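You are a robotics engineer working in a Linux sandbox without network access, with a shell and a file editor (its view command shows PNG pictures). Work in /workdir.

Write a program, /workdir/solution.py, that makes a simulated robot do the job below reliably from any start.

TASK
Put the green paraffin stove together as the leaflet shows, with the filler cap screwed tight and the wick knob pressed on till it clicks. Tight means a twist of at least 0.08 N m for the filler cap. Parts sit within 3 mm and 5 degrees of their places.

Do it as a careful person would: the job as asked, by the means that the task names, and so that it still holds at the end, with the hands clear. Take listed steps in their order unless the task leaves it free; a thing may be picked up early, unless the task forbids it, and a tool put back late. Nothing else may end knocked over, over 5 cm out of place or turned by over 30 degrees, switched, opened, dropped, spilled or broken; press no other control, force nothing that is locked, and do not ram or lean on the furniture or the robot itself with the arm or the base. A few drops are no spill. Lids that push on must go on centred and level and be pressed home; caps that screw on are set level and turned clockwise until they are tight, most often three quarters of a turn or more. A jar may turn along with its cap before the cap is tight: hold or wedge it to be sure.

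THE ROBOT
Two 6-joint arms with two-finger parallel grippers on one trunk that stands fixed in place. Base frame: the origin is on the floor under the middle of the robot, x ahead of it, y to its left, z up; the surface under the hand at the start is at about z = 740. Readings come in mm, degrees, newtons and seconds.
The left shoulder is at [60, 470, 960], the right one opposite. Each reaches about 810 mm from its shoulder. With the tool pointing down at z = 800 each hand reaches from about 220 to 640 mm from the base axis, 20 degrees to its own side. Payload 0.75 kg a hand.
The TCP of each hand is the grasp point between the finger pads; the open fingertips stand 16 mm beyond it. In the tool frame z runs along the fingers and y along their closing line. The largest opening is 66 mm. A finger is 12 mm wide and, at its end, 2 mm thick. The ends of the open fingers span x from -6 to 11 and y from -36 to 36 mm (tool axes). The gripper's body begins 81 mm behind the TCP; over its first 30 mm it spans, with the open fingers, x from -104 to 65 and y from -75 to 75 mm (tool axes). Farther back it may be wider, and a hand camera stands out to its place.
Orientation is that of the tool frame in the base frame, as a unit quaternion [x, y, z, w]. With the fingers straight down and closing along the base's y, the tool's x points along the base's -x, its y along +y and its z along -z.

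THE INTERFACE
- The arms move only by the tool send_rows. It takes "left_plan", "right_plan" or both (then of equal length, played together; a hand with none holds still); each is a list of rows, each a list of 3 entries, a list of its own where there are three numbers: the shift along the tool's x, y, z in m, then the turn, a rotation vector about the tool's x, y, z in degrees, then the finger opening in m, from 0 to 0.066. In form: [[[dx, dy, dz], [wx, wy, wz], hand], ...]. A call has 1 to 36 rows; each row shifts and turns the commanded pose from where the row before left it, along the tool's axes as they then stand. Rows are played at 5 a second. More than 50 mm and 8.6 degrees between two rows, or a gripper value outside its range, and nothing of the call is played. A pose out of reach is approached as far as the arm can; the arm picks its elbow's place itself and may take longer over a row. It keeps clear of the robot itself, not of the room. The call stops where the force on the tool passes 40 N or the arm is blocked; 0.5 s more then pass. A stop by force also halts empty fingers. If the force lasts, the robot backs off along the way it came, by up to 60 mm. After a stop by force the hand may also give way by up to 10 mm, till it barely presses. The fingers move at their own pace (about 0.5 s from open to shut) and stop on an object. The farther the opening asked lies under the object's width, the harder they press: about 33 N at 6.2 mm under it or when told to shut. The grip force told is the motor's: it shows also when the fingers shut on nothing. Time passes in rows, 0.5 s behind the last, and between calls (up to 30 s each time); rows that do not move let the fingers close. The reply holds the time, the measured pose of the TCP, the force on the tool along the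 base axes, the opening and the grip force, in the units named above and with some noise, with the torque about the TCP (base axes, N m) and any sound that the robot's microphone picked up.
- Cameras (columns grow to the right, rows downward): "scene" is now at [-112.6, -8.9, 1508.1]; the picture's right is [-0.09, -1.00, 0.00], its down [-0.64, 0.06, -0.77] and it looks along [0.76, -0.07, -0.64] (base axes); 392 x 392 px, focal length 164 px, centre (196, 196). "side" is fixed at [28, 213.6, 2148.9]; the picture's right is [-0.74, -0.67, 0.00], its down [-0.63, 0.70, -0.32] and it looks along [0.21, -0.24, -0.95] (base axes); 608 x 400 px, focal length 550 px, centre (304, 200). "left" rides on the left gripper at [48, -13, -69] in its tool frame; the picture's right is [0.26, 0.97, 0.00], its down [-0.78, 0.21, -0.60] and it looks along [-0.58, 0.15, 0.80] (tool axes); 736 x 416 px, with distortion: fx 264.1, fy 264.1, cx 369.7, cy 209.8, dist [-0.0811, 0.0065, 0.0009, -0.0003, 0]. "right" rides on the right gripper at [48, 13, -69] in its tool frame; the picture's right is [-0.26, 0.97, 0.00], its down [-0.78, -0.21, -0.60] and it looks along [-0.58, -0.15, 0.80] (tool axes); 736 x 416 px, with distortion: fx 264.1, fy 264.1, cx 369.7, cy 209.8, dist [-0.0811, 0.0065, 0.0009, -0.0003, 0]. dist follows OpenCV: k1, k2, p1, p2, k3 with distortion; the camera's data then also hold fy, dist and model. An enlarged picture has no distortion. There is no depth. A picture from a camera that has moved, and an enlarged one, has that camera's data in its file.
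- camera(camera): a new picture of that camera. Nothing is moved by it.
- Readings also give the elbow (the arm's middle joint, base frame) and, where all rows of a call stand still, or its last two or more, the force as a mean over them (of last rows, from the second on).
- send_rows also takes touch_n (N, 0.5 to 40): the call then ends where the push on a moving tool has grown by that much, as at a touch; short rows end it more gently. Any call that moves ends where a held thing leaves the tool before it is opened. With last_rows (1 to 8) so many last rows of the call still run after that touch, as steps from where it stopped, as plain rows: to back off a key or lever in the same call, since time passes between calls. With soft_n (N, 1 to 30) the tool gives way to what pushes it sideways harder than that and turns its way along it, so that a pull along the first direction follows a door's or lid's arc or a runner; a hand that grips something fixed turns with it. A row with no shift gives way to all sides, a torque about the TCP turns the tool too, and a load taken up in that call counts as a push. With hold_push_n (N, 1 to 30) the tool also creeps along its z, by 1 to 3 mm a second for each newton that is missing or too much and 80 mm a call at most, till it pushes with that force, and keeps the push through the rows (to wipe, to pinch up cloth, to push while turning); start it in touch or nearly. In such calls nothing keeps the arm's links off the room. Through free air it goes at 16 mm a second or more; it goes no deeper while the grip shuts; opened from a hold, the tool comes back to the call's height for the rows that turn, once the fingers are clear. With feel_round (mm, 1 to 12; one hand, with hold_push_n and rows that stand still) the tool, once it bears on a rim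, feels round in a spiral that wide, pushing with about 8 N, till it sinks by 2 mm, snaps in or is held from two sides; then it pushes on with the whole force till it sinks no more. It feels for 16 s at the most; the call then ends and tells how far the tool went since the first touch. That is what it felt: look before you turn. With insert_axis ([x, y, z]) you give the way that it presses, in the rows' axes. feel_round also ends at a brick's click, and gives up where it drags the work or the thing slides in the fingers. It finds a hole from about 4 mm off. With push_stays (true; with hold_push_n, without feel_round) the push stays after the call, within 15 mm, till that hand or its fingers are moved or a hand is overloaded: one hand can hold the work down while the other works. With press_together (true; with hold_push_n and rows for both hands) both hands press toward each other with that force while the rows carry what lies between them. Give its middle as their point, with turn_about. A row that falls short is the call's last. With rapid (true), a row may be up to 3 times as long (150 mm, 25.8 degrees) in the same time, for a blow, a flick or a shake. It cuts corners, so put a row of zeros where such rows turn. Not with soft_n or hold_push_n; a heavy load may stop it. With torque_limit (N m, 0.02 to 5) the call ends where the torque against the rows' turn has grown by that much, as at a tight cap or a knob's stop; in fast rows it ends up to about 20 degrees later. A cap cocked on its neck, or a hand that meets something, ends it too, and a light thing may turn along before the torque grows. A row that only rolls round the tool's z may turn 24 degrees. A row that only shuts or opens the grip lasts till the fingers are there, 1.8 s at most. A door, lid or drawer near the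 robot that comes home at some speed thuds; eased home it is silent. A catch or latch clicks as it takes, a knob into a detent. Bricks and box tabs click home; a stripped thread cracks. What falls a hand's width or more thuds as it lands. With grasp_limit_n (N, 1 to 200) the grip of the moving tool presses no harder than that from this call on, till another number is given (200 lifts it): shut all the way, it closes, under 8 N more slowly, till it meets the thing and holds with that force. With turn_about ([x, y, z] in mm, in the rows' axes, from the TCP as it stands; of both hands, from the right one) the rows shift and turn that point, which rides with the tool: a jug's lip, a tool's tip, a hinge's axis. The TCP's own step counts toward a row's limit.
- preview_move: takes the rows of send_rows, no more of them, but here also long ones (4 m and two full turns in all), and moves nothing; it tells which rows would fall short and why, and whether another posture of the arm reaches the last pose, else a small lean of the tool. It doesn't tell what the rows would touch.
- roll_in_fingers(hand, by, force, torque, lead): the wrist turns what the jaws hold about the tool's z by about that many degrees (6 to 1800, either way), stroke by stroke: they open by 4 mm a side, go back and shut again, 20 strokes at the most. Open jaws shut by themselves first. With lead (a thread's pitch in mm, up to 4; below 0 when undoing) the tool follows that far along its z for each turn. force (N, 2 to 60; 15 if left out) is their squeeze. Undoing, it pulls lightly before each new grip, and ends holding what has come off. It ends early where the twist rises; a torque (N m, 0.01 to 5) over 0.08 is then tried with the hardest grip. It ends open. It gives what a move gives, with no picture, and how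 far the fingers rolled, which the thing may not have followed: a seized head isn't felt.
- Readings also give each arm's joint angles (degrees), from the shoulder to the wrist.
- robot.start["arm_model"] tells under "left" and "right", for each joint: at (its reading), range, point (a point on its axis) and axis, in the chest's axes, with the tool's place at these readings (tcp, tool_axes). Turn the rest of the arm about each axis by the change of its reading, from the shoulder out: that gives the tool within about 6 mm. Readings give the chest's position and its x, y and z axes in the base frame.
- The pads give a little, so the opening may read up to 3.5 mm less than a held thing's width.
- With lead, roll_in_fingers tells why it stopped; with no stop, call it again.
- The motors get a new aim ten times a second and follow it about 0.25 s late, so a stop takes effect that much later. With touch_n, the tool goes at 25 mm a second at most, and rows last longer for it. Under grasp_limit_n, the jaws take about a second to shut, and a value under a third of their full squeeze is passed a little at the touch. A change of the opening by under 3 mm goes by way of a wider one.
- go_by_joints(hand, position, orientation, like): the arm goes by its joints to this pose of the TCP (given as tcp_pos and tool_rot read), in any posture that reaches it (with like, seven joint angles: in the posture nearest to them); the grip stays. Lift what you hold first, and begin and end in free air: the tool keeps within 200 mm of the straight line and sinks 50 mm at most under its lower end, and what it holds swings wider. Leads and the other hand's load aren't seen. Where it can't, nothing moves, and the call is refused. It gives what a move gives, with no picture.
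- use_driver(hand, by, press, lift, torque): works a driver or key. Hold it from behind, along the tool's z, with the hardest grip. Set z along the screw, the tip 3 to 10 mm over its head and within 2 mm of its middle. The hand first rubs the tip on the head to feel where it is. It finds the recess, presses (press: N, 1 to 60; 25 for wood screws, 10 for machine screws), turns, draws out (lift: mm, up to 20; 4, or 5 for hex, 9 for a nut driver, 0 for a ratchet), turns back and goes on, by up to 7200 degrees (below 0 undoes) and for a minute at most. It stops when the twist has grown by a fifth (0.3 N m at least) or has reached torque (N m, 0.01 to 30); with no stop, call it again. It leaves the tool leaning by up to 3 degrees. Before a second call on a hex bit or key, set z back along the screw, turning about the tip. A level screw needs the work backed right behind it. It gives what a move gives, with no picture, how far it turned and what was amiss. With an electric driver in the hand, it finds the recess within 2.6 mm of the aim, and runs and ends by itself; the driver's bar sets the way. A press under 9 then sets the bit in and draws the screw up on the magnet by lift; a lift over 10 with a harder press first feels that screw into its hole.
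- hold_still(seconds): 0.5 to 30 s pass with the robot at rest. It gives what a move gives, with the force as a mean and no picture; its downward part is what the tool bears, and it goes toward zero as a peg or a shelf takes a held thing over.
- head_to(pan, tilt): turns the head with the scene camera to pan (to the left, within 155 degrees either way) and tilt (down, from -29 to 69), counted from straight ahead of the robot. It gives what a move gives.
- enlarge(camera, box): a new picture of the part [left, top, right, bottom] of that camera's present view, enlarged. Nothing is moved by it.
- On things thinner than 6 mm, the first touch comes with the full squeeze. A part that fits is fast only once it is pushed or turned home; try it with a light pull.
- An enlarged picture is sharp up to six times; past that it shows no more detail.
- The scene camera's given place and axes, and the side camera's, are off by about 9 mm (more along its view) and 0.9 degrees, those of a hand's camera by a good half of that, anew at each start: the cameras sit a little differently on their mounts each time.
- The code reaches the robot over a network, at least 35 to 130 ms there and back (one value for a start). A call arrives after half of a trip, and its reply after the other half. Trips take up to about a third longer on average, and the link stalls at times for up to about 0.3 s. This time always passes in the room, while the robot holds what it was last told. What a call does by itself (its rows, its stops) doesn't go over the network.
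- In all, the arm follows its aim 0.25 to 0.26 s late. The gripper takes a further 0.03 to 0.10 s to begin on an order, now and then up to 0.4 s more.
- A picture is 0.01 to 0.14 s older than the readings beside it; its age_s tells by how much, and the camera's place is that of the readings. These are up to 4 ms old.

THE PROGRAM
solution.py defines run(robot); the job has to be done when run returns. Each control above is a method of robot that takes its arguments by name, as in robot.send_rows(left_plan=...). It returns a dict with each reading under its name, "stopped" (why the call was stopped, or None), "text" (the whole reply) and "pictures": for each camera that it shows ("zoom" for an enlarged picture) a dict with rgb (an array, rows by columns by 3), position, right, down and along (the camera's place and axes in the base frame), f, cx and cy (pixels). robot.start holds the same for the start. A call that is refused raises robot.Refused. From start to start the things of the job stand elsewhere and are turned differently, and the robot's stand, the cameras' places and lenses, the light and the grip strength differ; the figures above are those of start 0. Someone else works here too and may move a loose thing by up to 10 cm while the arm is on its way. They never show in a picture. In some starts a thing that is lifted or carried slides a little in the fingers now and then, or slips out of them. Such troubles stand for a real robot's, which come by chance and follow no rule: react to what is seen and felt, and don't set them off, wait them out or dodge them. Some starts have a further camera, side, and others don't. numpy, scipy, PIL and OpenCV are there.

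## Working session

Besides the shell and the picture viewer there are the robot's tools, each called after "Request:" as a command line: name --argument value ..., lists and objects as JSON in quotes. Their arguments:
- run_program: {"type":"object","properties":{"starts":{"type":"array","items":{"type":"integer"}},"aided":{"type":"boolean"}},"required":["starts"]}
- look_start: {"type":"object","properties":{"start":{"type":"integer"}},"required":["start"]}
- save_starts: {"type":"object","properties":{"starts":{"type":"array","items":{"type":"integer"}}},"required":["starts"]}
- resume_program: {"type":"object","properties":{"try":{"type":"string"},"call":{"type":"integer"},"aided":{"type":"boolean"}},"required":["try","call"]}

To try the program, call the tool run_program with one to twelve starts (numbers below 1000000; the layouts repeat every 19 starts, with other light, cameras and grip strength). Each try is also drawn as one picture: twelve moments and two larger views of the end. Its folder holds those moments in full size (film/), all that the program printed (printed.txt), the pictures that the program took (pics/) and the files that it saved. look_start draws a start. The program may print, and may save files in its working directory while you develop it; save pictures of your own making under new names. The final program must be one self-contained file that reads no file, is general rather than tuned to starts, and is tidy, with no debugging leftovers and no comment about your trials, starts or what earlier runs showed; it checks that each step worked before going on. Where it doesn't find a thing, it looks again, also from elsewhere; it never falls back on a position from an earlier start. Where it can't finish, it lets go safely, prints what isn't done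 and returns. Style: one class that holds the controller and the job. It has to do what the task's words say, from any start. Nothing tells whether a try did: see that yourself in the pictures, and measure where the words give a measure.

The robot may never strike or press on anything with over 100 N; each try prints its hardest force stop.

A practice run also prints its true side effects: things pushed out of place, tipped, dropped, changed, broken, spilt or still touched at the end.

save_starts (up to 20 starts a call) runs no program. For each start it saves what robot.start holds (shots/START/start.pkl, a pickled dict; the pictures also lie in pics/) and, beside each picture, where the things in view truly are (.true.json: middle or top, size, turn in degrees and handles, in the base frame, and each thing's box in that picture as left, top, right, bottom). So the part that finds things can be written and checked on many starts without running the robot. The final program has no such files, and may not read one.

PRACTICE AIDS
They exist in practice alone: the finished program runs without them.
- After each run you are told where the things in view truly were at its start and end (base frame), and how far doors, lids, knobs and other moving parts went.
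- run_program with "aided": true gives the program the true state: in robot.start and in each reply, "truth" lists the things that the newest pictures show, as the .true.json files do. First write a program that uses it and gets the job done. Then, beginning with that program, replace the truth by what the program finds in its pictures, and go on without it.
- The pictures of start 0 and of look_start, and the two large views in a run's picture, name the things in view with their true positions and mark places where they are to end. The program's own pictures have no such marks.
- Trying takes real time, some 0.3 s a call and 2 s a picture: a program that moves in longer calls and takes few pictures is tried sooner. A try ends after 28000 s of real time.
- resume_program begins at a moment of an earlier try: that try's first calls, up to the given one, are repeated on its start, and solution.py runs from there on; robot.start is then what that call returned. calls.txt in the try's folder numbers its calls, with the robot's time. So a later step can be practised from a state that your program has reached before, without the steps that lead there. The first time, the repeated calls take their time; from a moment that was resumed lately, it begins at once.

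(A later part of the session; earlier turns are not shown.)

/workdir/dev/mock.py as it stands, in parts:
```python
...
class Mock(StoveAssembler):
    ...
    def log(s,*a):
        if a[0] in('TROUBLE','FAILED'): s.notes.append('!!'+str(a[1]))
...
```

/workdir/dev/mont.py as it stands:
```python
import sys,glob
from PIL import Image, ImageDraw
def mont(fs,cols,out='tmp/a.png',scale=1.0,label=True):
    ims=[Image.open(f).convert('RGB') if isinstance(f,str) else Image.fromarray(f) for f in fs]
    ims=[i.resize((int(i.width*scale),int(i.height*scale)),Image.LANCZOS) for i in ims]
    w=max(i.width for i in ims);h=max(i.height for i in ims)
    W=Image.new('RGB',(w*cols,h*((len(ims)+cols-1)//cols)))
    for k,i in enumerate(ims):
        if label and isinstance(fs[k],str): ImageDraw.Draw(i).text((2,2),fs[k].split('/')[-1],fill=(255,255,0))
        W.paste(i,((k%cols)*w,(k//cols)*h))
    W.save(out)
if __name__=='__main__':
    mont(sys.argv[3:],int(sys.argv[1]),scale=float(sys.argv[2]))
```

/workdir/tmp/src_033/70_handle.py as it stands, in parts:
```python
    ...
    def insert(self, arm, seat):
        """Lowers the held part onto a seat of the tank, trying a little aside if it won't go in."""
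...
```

Request:
run_program --starts '[400,401,402,403,404,405,406,407,408,409,410,411]'

```text
start 400: the program ran to its end; ended at 1018 s after 700 calls; force stops 0; side effects: none; picture: runs/033_start400/film.png
truly, at the start (base frame, mm): narrow burner sleeve middle [358.0, 168.0, 791.0], turned 59.0 degrees; wide burner sleeve middle [302.0, 309.0, 789.0], turned 42.0 degrees; flame spreader middle [525.0, -327.0, 764.0], turned -117.0 degrees; heat shield middle [492.0, -168.0, 791.0], turned 115.0 degrees; stove post middle [330.0, -295.0, 808.0], turned -90.0 degrees; stove post middle [385.0, -295.0, 808.0], turned -90.0 degrees; stove post middle [440.0, -295.0, 808.0], turned -90.0 degrees; pot support middle [506.0, 348.0, 763.0], turned 126.0 degrees; filler cap middle [378.0, -235.0, 759.0], turned 103.0 degrees; wick knob middle [314.0, -222.0, 761.0], turned -113.0 degrees; stove tank middle [425.0, 20.0, 796.0], turned -90.0 degrees; stove work board middle [445.0, 20.0, 756.0], turned -90.0 degrees
truly, at the end (base frame, mm): narrow burner sleeve middle [425.0, 21.0, 865.0], turned 48.0 degrees; wide burner sleeve middle [424.0, 20.0, 863.0], turned 23.0 degrees; flame spreader middle [425.0, 20.0, 908.0], turned -114.0 degrees; heat shield middle [425.0, 20.0, 857.0], turned 124.0 degrees; stove post middle [388.0, -41.0, 868.0], turned -73.0 degrees; stove post middle [389.0, 83.0, 868.0], turned 159.0 degrees; stove post middle [496.0, 20.0, 868.0], turned 148.0 degrees; pot support middle [425.0, 20.0, 923.0], turned 149.0 degrees; filler cap middle [342.0, 21.0, 823.0], turned 175.0 degrees; wick knob middle [465.0, -51.0, 828.0], turned -125.0 degrees
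The filler cap is tight at 0.19 N m.
The wick knob is pressed home; its click was heard.
flame spreader: the flame spreader is no longer where it was seen
The stove is assembled.

start 401: the program ran to its end; ended at 1101 s after 809 calls; force stops 0; side effects: none; picture: runs/033_start401/film.png
truly, at the start (base frame, mm): narrow burner sleeve middle [402.0, 30.0, 791.0], turned 177.0 degrees; wide burner sleeve middle [646.0, 251.0, 789.0], turned 88.0 degrees; flame spreader middle [417.0, -52.0, 764.0], turned 51.0 degrees; heat shield middle [575.0, -35.0, 791.0], turned -90.0 degrees; stove post middle [380.0, -145.0, 808.0], turned -90.0 degrees; stove post middle [435.0, -145.0, 808.0], turned -90.0 degrees; stove post middle [490.0, -145.0, 808.0], turned -90.0 degrees; pot support middle [423.0, 412.0, 763.0], turned 52.0 degrees; filler cap middle [348.0, -24.0, 759.0], turned -161.0 degrees; wick knob middle [589.0, -117.0, 761.0], turned 177.0 degrees; stove tank middle [475.0, 170.0, 796.0], turned -90.0 degrees; stove work board middle [495.0, 170.0, 756.0], turned -90.0 degrees
truly, at the end (base frame, mm): narrow burner sleeve middle [474.0, 170.0, 865.0], turned -172.0 degrees; wide burner sleeve middle [474.0, 170.0, 863.0], turned 87.0 degrees; flame spreader middle [474.0, 170.0, 908.0], turned 74.0 degrees; heat shield middle [474.0, 171.0, 857.0], turned -75.0 degrees; stove post middle [546.0, 168.0, 868.0], turned -62.0 degrees; stove post middle [436.0, 109.0, 869.0], turned 173.0 degrees; stove post middle [439.0, 233.0, 869.0], turned -40.0 degrees; pot support middle [473.0, 170.0, 924.0], turned 28.0 degrees; filler cap middle [392.0, 172.0, 823.0], turned -72.0 degrees; wick knob middle [513.0, 97.0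, 828.0], turned 125.0 degrees
The filler cap is tight at 0.18 N m.
The wick knob is pressed home; its click was heard.
pot support: the left arm was stopped: stopped in row 8 (left hand): the held thing left the tool; the commanded pose is now the measured one
The stove is assembled.

start 402: the program ran to its end; ended at 979 s after 725 calls; force stops 0; side effects: none; picture: runs/033_start402/film.png
truly, at the start (base frame, mm): narrow burner sleeve middle [570.0, 147.0, 791.0], turned 177.0 degrees; wide burner sleeve middle [307.0, 249.0, 789.0], turned 1.0 degrees; flame spreader middle [429.0, -161.0, 764.0], turned 108.0 degrees; heat shield middle [567.0, -140.0, 791.0], turned 171.0 degrees; stove post middle [330.0, -245.0, 808.0], turned -90.0 degrees; stove post middle [385.0, -245.0, 808.0], turned -90.0 degrees; stove post middle [440.0, -245.0, 808.0], turned -90.0 degrees; pot support middle [509.0, 374.0, 763.0], turned -56.0 degrees; filler cap middle [360.0, -129.0, 759.0], turned 96.0 degrees; wick knob middle [521.0, -236.0, 761.0], turned 94.0 degrees; stove tank middle [425.0, 70.0, 796.0], turned -90.0 degrees; stove work board middle [445.0, 70.0, 756.0], turned -90.0 degrees
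truly, at the end (base frame, mm): narrow burner sleeve middle [424.0, 71.0, 865.0], turned 165.0 degrees; wide burner sleeve middle [424.0, 71.0, 863.0], turned 0.0 degrees; flame spreader middle [424.0, 71.0, 908.0], turned -117.0 degrees; heat shield middle [424.0, 71.0, 857.0], turned -174.0 degrees; stove post middle [496.0, 70.0, 869.0], turned 65.0 degrees; stove post middle [388.0, 9.0, 868.0], turned -63.0 degrees; stove post middle [389.0, 134.0, 868.0], turned -43.0 degrees; pot support middle [425.0, 70.0, 924.0], turned -91.0 degrees; filler cap middle [342.0, 72.0, 823.0], turned -19.0 degrees; wick knob middle [465.0, -2.0, 828.0], turned 15.0 degrees
The filler cap is tight at 0.18 N m.
The wick knob is pressed home; its click was heard.
The stove is assembled.

start 403: the program ran to its end; ended at 1097 s after 749 calls; force stops 0; side effects: none; picture: runs/033_start403/film.png
truly, at the start (base frame, mm): narrow burner sleeve middle [310.0, 309.0, 791.0], turned -84.0 degrees; wide burner sleeve middle [332.0, 471.0, 789.0], turned -19.0 degrees; flame spreader middle [293.0, -131.0, 764.0], turned -77.0 degrees; heat shield middle [410.0, -83.0, 791.0], turned 142.0 degrees; stove post middle [330.0, -195.0, 808.0], turned -90.0 degrees; stove post middle [385.0, -195.0, 808.0], turned -90.0 degrees; stove post middle [440.0, -195.0, 808.0], turned -90.0 degrees; pot support middle [494.0, 411.0, 763.0], turned -180.0 degrees; filler cap middle [610.0, -119.0, 759.0], turned -108.0 degrees; wick knob middle [295.0, -195.0, 761.0], turned -81.0 degrees; stove tank middle [425.0, 120.0, 796.0], turned -90.0 degrees; stove work board middle [445.0, 120.0, 756.0], turned -90.0 degrees
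truly, at the end (base frame, mm): narrow burner sleeve middle [423.0, 121.0, 865.0], turned -91.0 degrees; wide burner sleeve middle [425.0, 120.0, 863.0], turned -62.0 degrees; flame spreader middle [423.0, 121.0, 908.0], turned -60.0 degrees; heat shield middle [425.0, 120.0, 857.0], turned 151.0 degrees; stove post middle [390.0, 183.0, 869.0], turned -66.0 degrees; stove post middle [496.0, 119.0, 868.0], turned -21.0 degrees; stove post middle [387.0, 59.0, 868.0], turned -65.0 degrees; pot support middle [424.0, 121.0, 924.0], turned 148.0 degrees; filler cap middle [342.0, 122.0, 823.0], turned 142.0 degrees; wick knob middle [464.0, 48.0, 828.0], turned -28.0 degrees
filler cap: the filler cap is no longer where it was seen
The filler cap is tight at 0.17 N m.
The wick knob is pressed home; its click was heard.
The stove is assembled.

start 404: the program ran to its end; ended at 1126 s after 835 calls; force stops 0; side effects: none; picture: runs/033_start404/film.png
truly, at the start (base frame, mm): narrow burner sleeve middle [359.0, 275.0, 791.0], turned -94.0 degrees; wide burner sleeve middle [295.0, 418.0, 789.0], turned 6.0 degrees; flame spreader middle [301.0, -126.0, 764.0], turned 153.0 degrees; heat shield middle [571.0, -147.0, 791.0], turned 169.0 degrees; stove post middle [330.0, -195.0, 808.0], turned -90.0 degrees; stove post middle [385.0, -195.0, 808.0], turned -90.0 degrees; stove post middle [440.0, -195.0, 808.0], turned -90.0 degrees; pot support middle [450.0, 440.0, 763.0], turned 171.0 degrees; filler cap middle [577.0, 73.0, 759.0], turned -4.0 degrees; wick knob middle [286.0, 129.0, 761.0], turned 19.0 degrees; stove tank middle [425.0, 120.0, 796.0], turned -90.0 degrees; stove work board middle [445.0, 120.0, 756.0],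 turned -90.0 degrees
truly, at the end (base frame, mm): narrow burner sleeve middle [423.0, 120.0, 865.0], turned -100.0 degrees; wide burner sleeve middle [423.0, 120.0, 863.0], turned -25.0 degrees; flame spreader middle [424.0, 121.0, 908.0], turned -177.0 degrees; heat shield middle [423.0, 121.0, 857.0], turned -135.0 degrees; stove post middle [388.0, 183.0, 868.0], turned -65.0 degrees; stove post middle [386.0, 58.0, 868.0], turned -79.0 degrees; stove post middle [495.0, 119.0, 868.0], turned -30.0 degrees; pot support middle [422.0, 122.0, 924.0], turned 149.0 degrees; filler cap middle [341.0, 122.0, 823.0], turned -92.0 degrees; wick knob middle [464.0, 48.0, 828.0], turned -29.0 degrees
The filler cap is tight at 0.21 N m.
The wick knob is pressed home; its click was heard.
The stove is assembled.

start 405: the program ran to its end; ended at 955 s after 639 calls; force stops 0; side effects: none; picture: runs/033_start405/film.png
truly, at the start (base frame, mm): narrow burner sleeve middle [285.0, 190.0, 791.0], turned 35.0 degrees; wide burner sleeve middle [297.0, 333.0, 789.0], turned -170.0 degrees; flame spreader middle [534.0, -281.0, 764.0], turned -120.0 degrees; heat shield middle [525.0, -185.0, 791.0], turned -90.0 degrees; stove post middle [330.0, -295.0, 808.0], turned -90.0 degrees; stove post middle [385.0, -295.0, 808.0], turned -90.0 degrees; stove post middle [440.0, -295.0, 808.0], turned -90.0 degrees; pot support middle [529.0, 326.0, 763.0], turned 172.0 degrees; filler cap middle [277.0, 13.0, 759.0], turned 131.0 degrees; wick knob middle [582.0, 10.0, 761.0], turned 70.0 degrees; stove tank middle [425.0, 20.0, 796.0], turned -90.0 degrees; stove work board middle [445.0, 20.0, 756.0], turned -90.0 degrees; stove leaflet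 middle [757.0, 3.0, 873.0], turned -91.0 degrees
truly, at the end (base frame, mm): narrow burner sleeve middle [424.0, 21.0, 865.0], turned 27.0 degrees; wide burner sleeve middle [424.0, 21.0, 863.0], turned -38.0 degrees; flame spreader middle [424.0, 22.0, 908.0], turned 149.0 degrees; heat shield middle [425.0, 21.0, 857.0], turned -71.0 degrees; stove post middle [388.0, -41.0, 868.0], turned -159.0 degrees; stove post middle [389.0, 84.0, 868.0], turned 88.0 degrees; stove post middle [496.0, 20.0, 868.0], turned 76.0 degrees; pot support middle [425.0, 20.0, 924.0], turned 149.0 degrees; filler cap middle [342.0, 22.0, 823.0], turned -116.0 degrees; wick knob middle [465.0, -52.0, 828.0], turned -28.0 degrees
The filler cap is tight at 0.14 N m.
The wick knob is pressed home; its click was heard.
pot support: the pot support is no longer where it was seen
The stove is assembled.

start 406: the program ran to its end; ended at 1266 s after 936 calls; force stops 0; side effects: none; picture: runs/033_start406/film.png
truly, at the start (base frame, mm): narrow burner sleeve middle [677.0, 289.0, 791.0], turned 17.0 degrees; wide burner sleeve middle [405.0, 430.0, 789.0], turned 18.0 degrees; flame spreader middle [552.0, -67.0, 764.0], turned -98.0 degrees; heat shield middle [666.0, -33.0, 791.0], turned 108.0 degrees; stove post middle [430.0, -145.0, 808.0], turned -90.0 degrees; stove post middle [485.0, -145.0, 808.0], turned -90.0 degrees; stove post middle [540.0, -145.0, 808.0], turned -90.0 degrees; pot support middle [562.0, 469.0, 763.0], turned 165.0 degrees; filler cap middle [388.0, -26.0, 759.0], turned -122.0 degrees; wick knob middle [647.0, -135.0, 761.0], turned 178.0 degrees; stove tank middle [525.0, 170.0, 796.0], turned -90.0 degrees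; stove work board middle [545.0, 170.0, 756.0], turned -90.0 degrees
truly, at the end (base frame, mm): narrow burner sleeve middle [523.0, 169.0, 865.0], turned -2.0 degrees; wide burner sleeve middle [523.0, 170.0, 863.0], turned -6.0 degrees; flame spreader middle [523.0, 169.0, 908.0], turned -76.0 degrees; heat shield middle [524.0, 169.0, 857.0], turned 88.0 degrees; stove post middle [595.0, 168.0, 868.0], turned -47.0 degrees; stove post middle [489.0, 233.0, 868.0], turned -65.0 degrees; stove post middle [486.0, 109.0, 868.0], turned -48.0 degrees; pot support middle [523.0, 169.0, 923.0], turned 149.0 degrees; filler cap middle [441.0, 172.0, 823.0], turned 64.0 degrees; wick knob middle [563.0, 97.0, 828.0], turned -169.0 degrees
truly, parts that move: yellow box inner wall turns from 90 (shut) to 0 (open) degrees: 0 at the start, 0 to 0 on the way, 0 at the end
filler cap: the filler cap is no longer where it was seen
The filler cap is tight at 0.10 N m.
The wick knob is pressed home; its click was heard.
The stove is assembled.

start 407: the program ran to its end; ended at 1070 s after 757 calls; force stops 0; side effects: none; picture: runs/033_start407/film.png
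truly, at the start (base frame, mm): narrow burner sleeve middle [358.0, 290.0, 791.0], turned -5.0 degrees; wide burner sleeve middle [292.0, 369.0, 789.0], turned 167.0 degrees; flame spreader middle [338.0, -128.0, 764.0], turned 63.0 degrees; heat shield middle [528.0, -151.0, 791.0], turned -65.0 degrees; stove post middle [330.0, -195.0, 808.0], turned -90.0 degrees; stove post middle [385.0, -195.0, 808.0], turned -90.0 degrees; stove post middle [440.0, -195.0, 808.0], turned -90.0 degrees; pot support middle [518.0, 348.0, 763.0], turned 16.0 degrees; filler cap middle [295.0, -62.0, 759.0], turned -57.0 degrees; wick knob middle [291.0, 49.0, 761.0], turned 179.0 degrees; stove tank middle [425.0, 120.0, 796.0], turned -90.0 degrees; stove work board middle [445.0, 120.0, 756.0], turned -90.0 degrees
truly, at the end (base frame, mm): narrow burner sleeve middle [424.0, 121.0, 865.0], turned -12.0 degrees; wide burner sleeve middle [424.0, 120.0, 863.0], turned 147.0 degrees; flame spreader middle [424.0, 120.0, 908.0], turned 76.0 degrees; heat shield middle [424.0, 121.0, 857.0], turned 17.0 degrees; stove post middle [496.0, 119.0, 868.0], turned -21.0 degrees; stove post middle [389.0, 183.0, 868.0], turned -44.0 degrees; stove post middle [387.0, 59.0, 868.0], turned -73.0 degrees; pot support middle [424.0, 120.0, 923.0], turned 29.0 degrees; filler cap middle [342.0, 122.0, 823.0], turned 97.0 degrees; wick knob middle [464.0, 48.0, 828.0], turned 130.0 degrees
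The filler cap is tight at 0.17 N m.
The wick knob is pressed home; its click was heard.
flame spreader: the flame spreader is no longer where it was seen
The stove is assembled.

start 408: the program ran to its end; ended at 811 s after 643 calls; force stops 0; side effects: none; picture: runs/033_start408/film.png
truly, at the start (base frame, mm): narrow burner sleeve middle [624.0, 293.0, 791.0], turned -159.0 degrees; wide burner sleeve middle [380.0, 487.0, 789.0], turned 125.0 degrees; flame spreader middle [329.0, -66.0, 764.0], turned -84.0 degrees; heat shield middle [594.0, 40.0, 791.0], turned 178.0 degrees; stove post middle [380.0, -45.0, 808.0], turned -90.0 degrees; stove post middle [435.0, -45.0, 808.0], turned -90.0 degrees; stove post middle [490.0, -45.0, 808.0], turned -90.0 degrees; pot support middle [562.0, 568.0, 763.0], turned 26.0 degrees; filler cap middle [624.0, 219.0, 759.0], turned 110.0 degrees; wick knob middle [330.0, 105.0, 761.0], turned 39.0 degrees; stove tank middle [475.0, 270.0, 796.0], turned -90.0 degrees; stove work board middle [495.0, 270.0, 756.0], turned -90.0 degrees
truly, at the end (base frame, mm): narrow burner sleeve middle [473.0, 271.0, 865.0], turned -171.0 degrees; wide burner sleeve middle [473.0, 270.0, 863.0], turned 100.0 degrees; flame spreader middle [473.0, 271.0, 908.0], turned -88.0 degrees; heat shield middle [474.0, 270.0, 857.0], turned 180.0 degrees; stove post middle [546.0, 269.0, 868.0], turned -52.0 degrees; stove post middle [439.0, 333.0, 868.0], turned -61.0 degrees; stove post middle [436.0, 208.0, 868.0], turned -73.0 degrees; pot support middle [473.0, 270.0, 923.0], turned 29.0 degrees; filler cap middle [391.0, 272.0, 823.0], turned 33.0 degrees; wick knob middle [514.0, 198.0, 828.0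], turned 52.0 degrees; stove tank middle [473.0, 270.0, 796.0], turned -91.0 degrees
The filler cap is tight at 0.15 N m.
The wick knob is pressed home; its click was heard.
The stove is assembled.

start 409: the program ran to its end; ended at 1024 s after 747 calls; force stops 0; side effects: none; picture: runs/033_start409/film.png
truly, at the start (base frame, mm): narrow burner sleeve middle [410.0, 200.0, 791.0], turned 145.0 degrees; wide burner sleeve middle [435.0, 324.0, 789.0], turned 170.0 degrees; flame spreader middle [445.0, -229.0, 764.0], turned -158.0 degrees; heat shield middle [658.0, -284.0, 791.0], turned -122.0 degrees; stove post middle [430.0, -295.0, 808.0], turned -90.0 degrees; stove post middle [485.0, -295.0, 808.0], turned -90.0 degrees; stove post middle [540.0, -295.0, 808.0], turned -90.0 degrees; pot support middle [594.0, 339.0, 763.0], turned -16.0 degrees; filler cap middle [634.0, -137.0, 759.0], turned 124.0 degrees; wick knob middle [379.0, 2.0, 761.0], turned -84.0 degrees; stove tank middle [525.0, 20.0, 796.0], turned -90.0 degrees; stove work board middle [545.0, 20.0, 756.0], turned -90.0 degrees
truly, at the end (base frame, mm): narrow burner sleeve middle [526.0, 21.0, 865.0], turned 121.0 degrees; wide burner sleeve middle [525.0, 21.0, 863.0], turned 13.0 degrees; flame spreader middle [526.0, 21.0, 908.0], turned -4.0 degrees; heat shield middle [526.0, 21.0, 857.0], turned -102.0 degrees; stove post middle [597.0, 18.0, 868.0], turned 50.0 degrees; stove post middle [488.0, -41.0, 868.0], turned -70.0 degrees; stove post middle [492.0, 84.0, 868.0], turned -51.0 degrees; pot support middle [526.0, 21.0, 923.0], turned -92.0 degrees; filler cap middle [444.0, 23.0, 823.0], turned -81.0 degrees; wick knob middle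 [565.0, -53.0, 828.0], turned -103.0 degrees
filler cap: the filler cap is no longer where it was seen
The filler cap is tight at 0.16 N m.
The wick knob is pressed home; its click was heard.
The stove is assembled.

start 410: the program ran to its end; ended at 1494 s after 1613 calls; force stops 0; side effects: none; picture: runs/033_start410/film.png
truly, at the start (base frame, mm): narrow burner sleeve middle [284.0, 130.0, 791.0], turned 26.0 degrees; wide burner sleeve middle [332.0, 262.0, 789.0], turned -13.0 degrees; flame spreader middle [377.0, -211.0, 764.0], turned -39.0 degrees; heat shield middle [571.0, -317.0, 791.0], turned -105.0 degrees; stove post middle [330.0, -345.0, 808.0], turned -90.0 degrees; stove post middle [385.0, -345.0, 808.0], turned -90.0 degrees; stove post middle [440.0, -345.0, 808.0], turned -90.0 degrees; pot support middle [503.0, 295.0, 763.0], turned 67.0 degrees; filler cap middle [303.0, -236.0, 759.0], turned -142.0 degrees; wick knob middle [478.0, -331.0, 761.0], turned -73.0 degrees; stove tank middle [425.0, -30.0, 796.0], turned -90.0 degrees; stove work board middle [445.0, -30.0, 756.0], turned -90.0 degrees; stove leaflet middle [766.0, -83.0, 873.0], turned -90.0 degrees
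truly, at the end (base frame, mm): narrow burner sleeve middle [284.0, 130.0, 791.0], turned 26.0 degrees; wide burner sleeve middle [332.0, 262.0, 789.0], turned -13.0 degrees; flame spreader middle [377.0, -211.0, 764.0], turned -40.0 degrees; heat shield middle [571.0, -317.0, 791.0], turned -105.0 degrees; stove post middle [330.0, -345.0, 808.0], turned -90.0 degrees; stove post middle [385.0, -345.0, 808.0], turned -90.0 degrees; stove post middle [440.0, -345.0, 808.0], turned -90.0 degrees; pot support middle [503.0, 295.0, 763.0], turned 67.0 degrees; filler cap middle [297.0, 4.0, 759.0], turned -178.0 degrees; wick knob middle [478.0, -331.0, 761.0], turned -73.0 degrees
filler cap: the right arm was stopped: stopped in row 28 (right hand): the held thing left the tool; the commanded pose is now the measured one
filler cap: the filler cap won't go in
filler cap: the filler cap won't go in
filler cap: the filler cap won't go in
filler cap: the filler cap won't go in
filler cap: the filler cap won't go in
filler cap: the filler cap won't go in
filler cap: the filler cap won't go in
Not fitted: filler cap, wick knob, narrow sleeve, wide sleeve, flame spreader, heat shield, post, post, post, pot support

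start 411: the program ran to its end; ended at 936 s after 673 calls; force stops 0; side effects: none; picture: runs/033_start411/film.png
truly, at the start (base frame, mm): narrow burner sleeve middle [380.0, 190.0, 791.0], turned 83.0 degrees; wide burner sleeve middle [517.0, 179.0, 789.0], turned -97.0 degrees; flame spreader middle [326.0, 55.0, 764.0], turned 91.0 degrees; heat shield middle [547.0, -159.0, 791.0], turned -172.0 degrees; stove post middle [380.0, -295.0, 808.0], turned -90.0 degrees; stove post middle [435.0, -295.0, 808.0], turned -90.0 degrees; stove post middle [490.0, -295.0, 808.0], turned -90.0 degrees; pot support middle [589.0, 328.0, 763.0], turned 91.0 degrees; filler cap middle [448.0, -154.0, 759.0], turned 106.0 degrees; wick knob middle [435.0, -258.0, 761.0], turned -79.0 degrees; stove tank middle [475.0, 20.0, 796.0], turned -90.0 degrees; stove work board middle [495.0, 20.0, 756.0], turned -90.0 degrees
truly, at the end (base frame, mm): narrow burner sleeve middle [475.0, 20.0, 865.0], turned 80.0 degrees; wide burner sleeve middle [474.0, 20.0, 863.0], turned -112.0 degrees; flame spreader middle [475.0, 20.0, 908.0], turned 101.0 degrees; heat shield middle [475.0, 20.0, 857.0], turned -156.0 degrees; stove post middle [547.0, 16.0, 868.0], turned 72.0 degrees; stove post middle [442.0, 83.0, 868.0], turned 74.0 degrees; stove post middle [436.0, -42.0, 868.0], turned -65.0 degrees; pot support middle [476.0, 19.0, 923.0], turned 147.0 degrees; filler cap middle [393.0, 23.0, 823.0], turned -174.0 degrees; wick knob middle [513.0, -55.0, 828.0], turned 66.0 degrees
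truly, parts that move: yellow box inner wall turns from 90 (shut) to 0 (open) degrees: 0 at the start, 0 to 0 on the way, 0 at the end
The filler cap is tight at 0.17 N m.
The wick knob is pressed home; its click was heard.
The stove is assembled.
```

```bash
cd /workdir && python3 - <<'E'
import sys; sys.path.insert(0,'dev')
from mont import mont
import glob
fs=sorted(glob.glob('runs/033_start410/pics/*_zoom.png'),key=lambda f:int(f.split('/')[-1].split('_')[0]))
print(len(fs),[f.split('/')[-1][:-9] for f in fs[30:]])
mont(fs[34:50],4,'tmp/a.png',0.55)
E
grep -n enlarge runs/033_start410/calls.txt | sed -n '30,50p' | tr '\n' ';'
```

```text
211 ['083', '085', '087', '091', '094', '096', '100', '108', '114', '127', '129', '132', '140', '148', '150', '151', '165', '166', '186', '187', '206', '207', '224', '225', '245', '246', '266', '267', '287', '288', '302', '303', '321', '322', '337', '338', '345', '359', '366', '374', '376', '377', '398', '399', '411', '412', '432', '433', '451', '452', '472', '473', '488', '489', '504', '505', '521', '522', '543', '544', '564', '565', '572', '573', '587', '588', '607', '608', '628', '629', '648', '649', '668', '669', '688', '689', '708', '709', '728', '729', '748', '749', '768', '769', '776', '790', '797', '807', '809', '810', '830', '831', '852', '853', '870', '871', '890', '891', '912', '913', '932', '933', '952', '953', '973', '974', '993', '994', '1012', '1013', '1020', '1021', '1042', '1043', '1059', '1060', '1076', '1077', '1095', '1096', '1115', '1116', '1137', '1138', '1157', '1158', '1175', '1176', '1195', '1196', '1216', '1217', '1224', '1238', '1245', '1251', '1253', '1254', '1274', '1275', '1295', '1296', '1315', '1316', '1337', '1338', '1357', '1358', '1378', '1379', '1398', '1399', '1419', '1420', '1440', '1441', '1454',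 '1455', '1463', '1464', '1485', '1486', '1505', '1506', '1523', '1524', '1541', '1542', '1555', '1556', '1575', '1576', '1590', '1591', '1610', '1611', '1630', '1631', '1650', '1651', '1660']
63:63 148.8 s enlarge;65:65 152.0 s enlarge;67:67 154.6 s enlarge;69:69 157.9 s enlarge;72:72 168.6 s enlarge;74:74 172.5 s enlarge;76:76 176.0 s enlarge;79:79 202.9 s enlarge;86:86 209.8 s enlarge;92:92 215.3 s enlarge;103:103 237.4 s enlarge;105:105 243.1 s enlarge;107:107 249.1 s enlarge;115:115 256.7 s enlarge;122:122 262.9 s enlarge;124:124 271.7 s enlarge;125:125 271.9 s enlarge;138:138 282.4 s enlarge;139:139 282.6 s enlarge;158:158 297.6 s enlarge;159:159 297.7 s enlarge;
```

View /workdir/tmp/a.png

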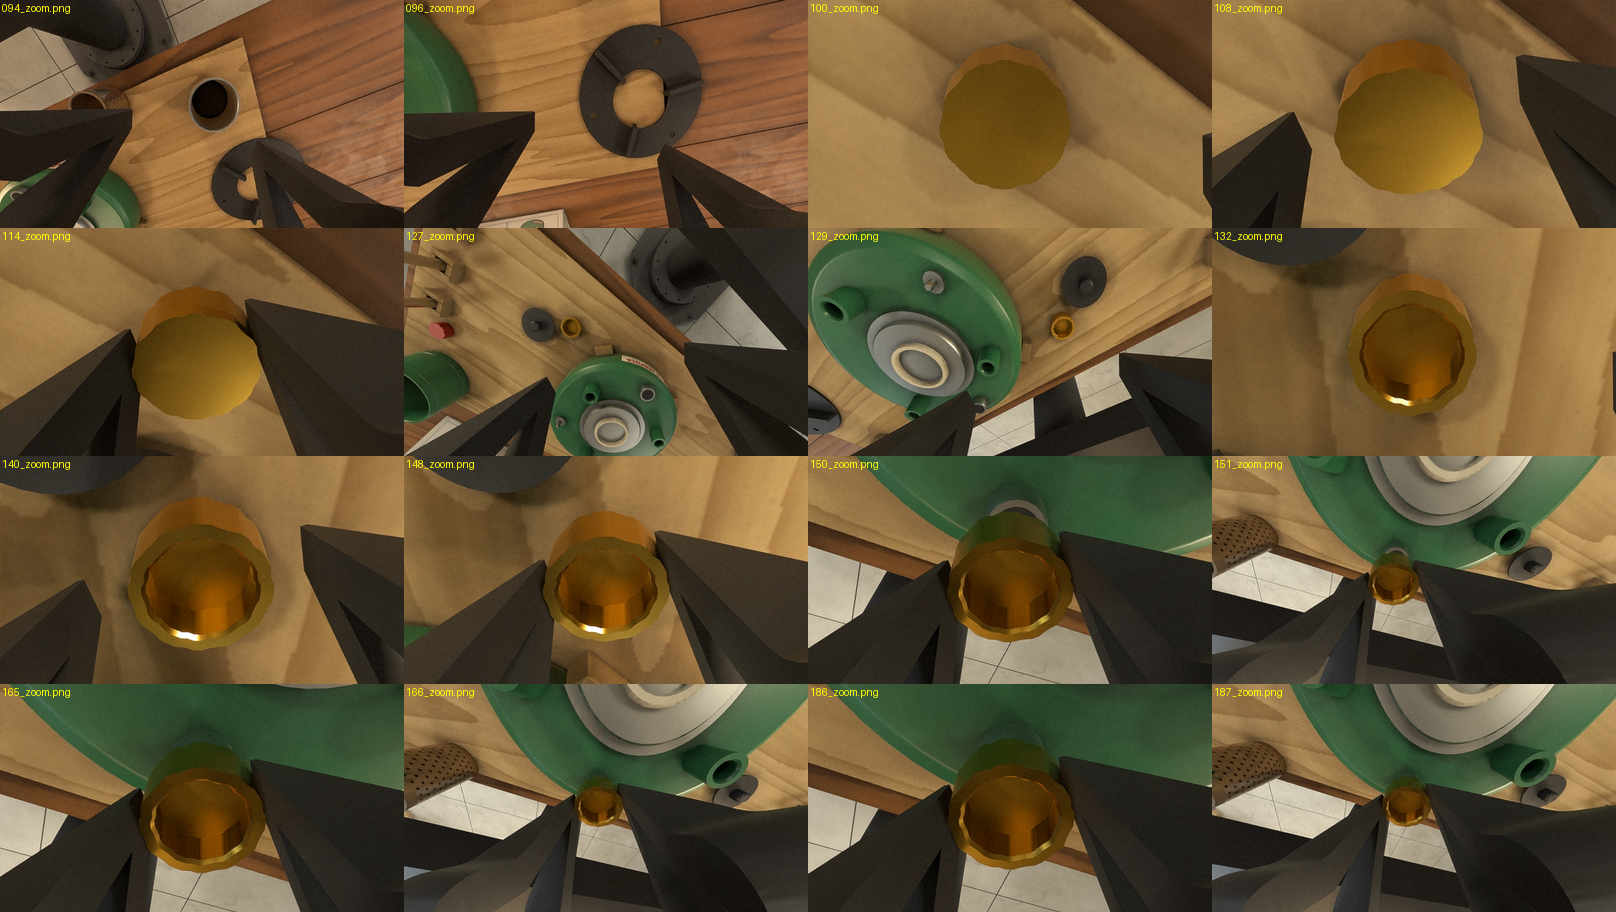

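```bash
cd /workdir && python3 - <<'E'
import glob,re
for f in sorted(glob.glob('runs/0*/log.txt')):
    if f.startswith(('runs/028','runs/027')): continue
    L=open(f).read().split('\n')
    for i,l in enumerate(L):
        if 'TROUBLE' in l and ('left the tool' in l or "isn't in the fingers" in l):
            pk=[x for x in L[:i] if 'PICK' in x][-1:]; loc=[x for x in L[i:i+60] if 'LOCATE' in x][:2]
            print(f.split('/')[1],'|',pk[0].split('PICK')[1][:22] if pk else '', '|',' || '.join(re.sub(r'\s+',' ',x.split('LOCATE')[1])[:80] for x in loc))
E
grep -l "left the tool" runs/024*/printed.txt runs/025*/printed.txt runs/029*/printed.txt runs/033*/printed.txt; cat dev/e11.py; cat dev/mock_fall.py
```

```text
016_start0 |  wick knob right (0, 0 | 
016_start0 |  wick knob right (0, 0 | 
016_start0 |  wick knob right (0, 0 | 
016_start0 |  wick knob right (0, 0 | 
016_start0 |  wick knob right (0, 0 | 
016_start0 |  wick knob right (0, 0 | 
016_start0 |  wick knob right (0, 0 | 
016_start12 |  wick knob right (0, 0 | 
016_start12 |  wick knob right (0, 0 | 
016_start12 |  wick knob right (0, 0 | 
016_start12 |  wick knob right (0, 0 | 
019_start21 |  pot support left (-40 |  pot support [388.12 398.95 751.57]
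019_start35 |  narrow sleeve left (0 |  narrow sleeve None ||  narrow sleeve [476.17 122.49 832.42]
021_start0 |  narrow sleeve left [  |  narrow sleeve True 2 [373.56 166.73 771.86] [-0.94 0.33 0.02] 0.52+0.60 0.52+0. ||  narrow sleeve True 2 [373.78 166.74 772.15] [-0.94 0.33 0.01] 0.52+0.69 0.52+0.
021_start0 |  narrow sleeve left [  |  narrow sleeve True 2 [373.78 166.74 772.15] [-0.94 0.33 0.01] 0.52+0.69 0.52+0. ||  narrow sleeve True 2 [373.75 166.93 772.02] [-0.94 0.33 0.02] 0.52+0.60 0.52+0.
021_start0 |  narrow sleeve left [  |  narrow sleeve True 2 [373.75 166.93 772.02] [-0.94 0.33 0.02] 0.52+0.60 0.52+0. ||  narrow sleeve True 2 [300.08 192.68 772.9 ] [ 0.94 -0.33 0. ] 0.53+0.58 0.53+0.
021_start0 |  narrow sleeve left [  |  narrow sleeve True 2 [300.08 192.68 772.9 ] [ 0.94 -0.33 0. ] 0.53+0.58 0.53+0.
021_start0 |  post right [ 0.  0. 8 |  post True 2 [ 361.46 -245.73 753.7 ] [-0.88 0.48 0.03] 0.65+0.47 0.65+0.46 0.65 ||  post True 2 [ 358.75 -244.08 753.92] [-0.88 0.48 0.04] 0.64+0.48 0.64+0.46 0.64
021_start0 |  post right [ 0.  0. 8 | 
021_start12 |  post right [ 0.  0. 8 |  post True 2 [438.03 -40.23 811.78] [-0. -0. 1.] 
021_start18 |  filler cap right [-2. |  filler cap True 2 [321.6 -83.11 747.76] [-0.51 0.04 0.86] 0.62+0.75 0.62+0.74 0 ||  filler cap True 2 [321.68 -82.98 748.18] [-0.52 0.01 0.85] 0.62+0.74 0.62+0.71 
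021_start18 |  filler cap right [-2. |  filler cap True 2 [321.68 -82.98 748.18] [-0.52 0.01 0.85] 0.62+0.74 0.62+0.71  ||  filler cap True 2 [321.24 -82.92 747.33] [-0.51 0.04 0.86] 0.61+0.77 0.61+0.75 
021_start18 |  filler cap right [-2. |  filler cap True 2 [321.24 -82.92 747.33] [-0.51 0.04 0.86] 0.61+0.77 0.61+0.75  ||  filler cap True 2 [321.42 -83.42 748. ] [-0.51 0.04 0.86] 0.61+0.77 0.61+0.77 0
021_start18 |  filler cap right [-2. |  filler cap True 2 [321.42 -83.42 748. ] [-0.51 0.04 0.86] 0.61+0.77 0.61+0.77 0 ||  filler cap True 2 [321.63 -82.88 748.01] [-0.53 0. 0.85] 0.61+0.75 0.61+0.73 0.
021_start18 |  filler cap right [-2. |  filler cap True 2 [321.63 -82.88 748.01] [-0.53 0. 0.85] 0.61+0.75 0.61+0.73 0. ||  filler cap True 2 [321.34 -83.3 747.95] [-0.5 0.04 0.86] 0.62+0.75 0.62+0.75 0.
021_start18 |  filler cap right [-2. |  filler cap True 2 [321.34 -83.3 747.95] [-0.5 0.04 0.86] 0.62+0.75 0.62+0.75 0. ||  filler cap True 2 [321.54 -82.7 747.76] [-0.52 0.01 0.85] 0.61+0.74 0.61+0.77 0
021_start18 |  filler cap right [-2. |  filler cap True 2 [321.54 -82.7 747.76] [-0.52 0.01 0.85] 0.61+0.74 0.61+0.77 0
021_start18 |  filler cap right [-2. | 
022_start44 |  wide sleeve left [ 0. |  wide sleeve True 2 [382.64 256.21 752.35] [-0. -0. 1.] 
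022_start48 |  pot support left [-40 |  pot support True 2 [593.28 300.84 751.57] [0. 0. 1.] 
022_start52 |  narrow sleeve left [  |  narrow sleeve True 2 [568.01 66.84 751.72] [-0. 0. 1.] 0.29+0.13 0.29+0.13
023_start20 |  wide sleeve left [ 0. |  wide sleeve True 2 [307.77 310.47 752.02] [0. 0. 1.] 
023_start22 |  filler cap right [-2. |  filler cap True 2 [ 359.97 -106.56 751.16] [0. 0. 1.]  ||  filler cap True 2 [ 430.71 -109.55 751.14] [-0. 0. 1.] 
023_start22 |  wide sleeve left [ 0. |  wide sleeve True 2 [348.26 215.03 751.14] [0. 0. 1.]  ||  wide sleeve True 2 [349.53 216.64 751.1 ] [-0. -0. 1.] 
023_start22 |  wide sleeve left [ 0. |  wide sleeve True 2 [349.53 216.64 751.1 ] [-0. -0. 1.] 
023_start36 |  flame spreader left [ |  flame spreader True 2 [579.75 141.38 751.09] [ 0. -0. 1.]  ||  flame spreader True 2 [562.14 163.14 751.27] [ 0. -0. 1.] 
023_start36 |  pot support left [-40 |  pot support True 2 [492.81 374.47 750.68] [-0. 0. 1.] 
026_start200 |  heat shield right [   |  heat shield True 2 [ 647.56 -219.92 751.88] [0. 0. 1.] 
026_start205 |  pot support left [-40 |  pot support True 2 [534.23 302.84 752.21] [0. 0. 1.] 
026_start206 |  narrow sleeve left [  |  narrow sleeve True 2 [339.09 203.2 751.97] [0. 0. 1.] 
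026_start206 |  heat shield left [  0 |  heat shield True 2 [355.46 -93.68 751.8 ] [-0. -0. 1.] 
026_start208 |  heat shield right [   |  heat shield True 2 None  ||  heat shield False 9 None 
030_start206 |  wide sleeve left [ 0. |  wide sleeve True 2 [478.47 120.88 823.58] [-0. -0. 1.] 
030_start310 |  wick knob right [ 0.  |  wick knob True 2 [467.16 -51.7 812.62] [0. 0. 1.]  ||  wick knob True 2 [466.82 -51.92 812.61] [0. 0. 1.] 
runs/024_start107/printed.txt
runs/029_start302/printed.txt
runs/029_start305/printed.txt
runs/033_start401/printed.txt
runs/033_start410/printed.txt
class Dropper(DevBase):
    OFF=dict(zip((k.name for k in (CAP,KNOB,NARROW,WIDE,SPREADER,SHIELD,POST,SUPPORT)),(5,3,4,5,6,9,3,8)))
    def insert(s,arm,seat):
        kind=arm.held.kind
        if kind.name in s.dropped: return super().insert(arm,seat)
        s.dropped.add(kind.name); arm.held.goal=seat
        seat=seat@s.carry(arm,s.tank@seat); T=s.see_seat(arm,seat)@inverse(arm.grip)
        off=turn(2,s.rng.uniform(0,360))[0]*s.OFF[kind.name]*s.rng.uniform(0.6,1.2); h=kind.entry+s.rng.uniform(4,10)
        s.glide(arm,lifted(T,h+6),14,arm.grip[:3,3]); s.settle(arm,lifted(pose(p=off)@T,h),arm.grip[:3,3],1,(-2,2))
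        s.log('DROPPED',kind.name,off,h)
        s.set_fingers(arm,min(kind.width+7,66)); raise Trouble('test drop')
def run(robot):
    key=np.array([v for a in('left','right') for v in robot.start['pictures'][a]['position']])
    n=next((n for n,p in PRESETS.items() if np.abs(key-p['key']).max()<0.5),None)
    s=Dropper(robot); s.log('preset',n); s.dropped=set(); s.rng=np.random.default_rng(SEED+(n or 0))
    try:
        if n is None: s.setup()
        else: s.preset(PRESETS[n])
        s.drawing=1; s.verbose=1
        for step in range(10):
            if not s.mount(step): print('FAILED',step); break
        s.travel(s.active,PARKED)
    except Exception: print(traceback.format_exc()[-700:]); s.log(traceback.format_exc())
    s.dump()
SEED=0
__name__='x'; exec(open('/workdir/dev/mock.py').read())
import io,contextlib
rng=np.random.default_rng(int(sys.argv[1]))
for k in range(int(sys.argv[2])):
    n=int(rng.integers(19)); s=Mock(n); step=int(rng.choice([1,2,3,2,3,6,7,8])); t0=time.time()
    for i in range(step):
        p=s.parts[i]; p.pose=s.tank@pose(p=(*STEPS[i][1],p.kind.seat)); p.seated=True
    p=s.parts[step]; r,L=p.kind.rim; p.in_holder=False
    while 1:
        xy=rng.uniform([-140,-345],[180,345]); T=tipped(rng.uniform(0,360),90,apply(s.board,[*xy,r]),L/2)
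        if s.room(apply(T,np.r_[s.hull(p.kind),s.hull(p.kind)/2+UP*L/4]),s.obstacles(p))>1: break
    p.pose=T@pose(turn(2,rng.uniform(0,360)))
    for o in s.parts[step+1:]:
        if o.kind is p.kind: o.seated=True
    seat=pose(p=(*STEPS[step][1],p.kind.seat))
    try: s.fit(p.kind,seat); ok='ok'
    except Trouble: ok='FAIL'
    print(n,ok,p.kind.name,(s.tank[:2,3]+xy).round(),'h%.0f'%np.degrees(np.arctan2(T[1,2],T[0,2])),'cpu%.0f'%(time.time()-t0),' '.join(s.notes),flush=True)
```

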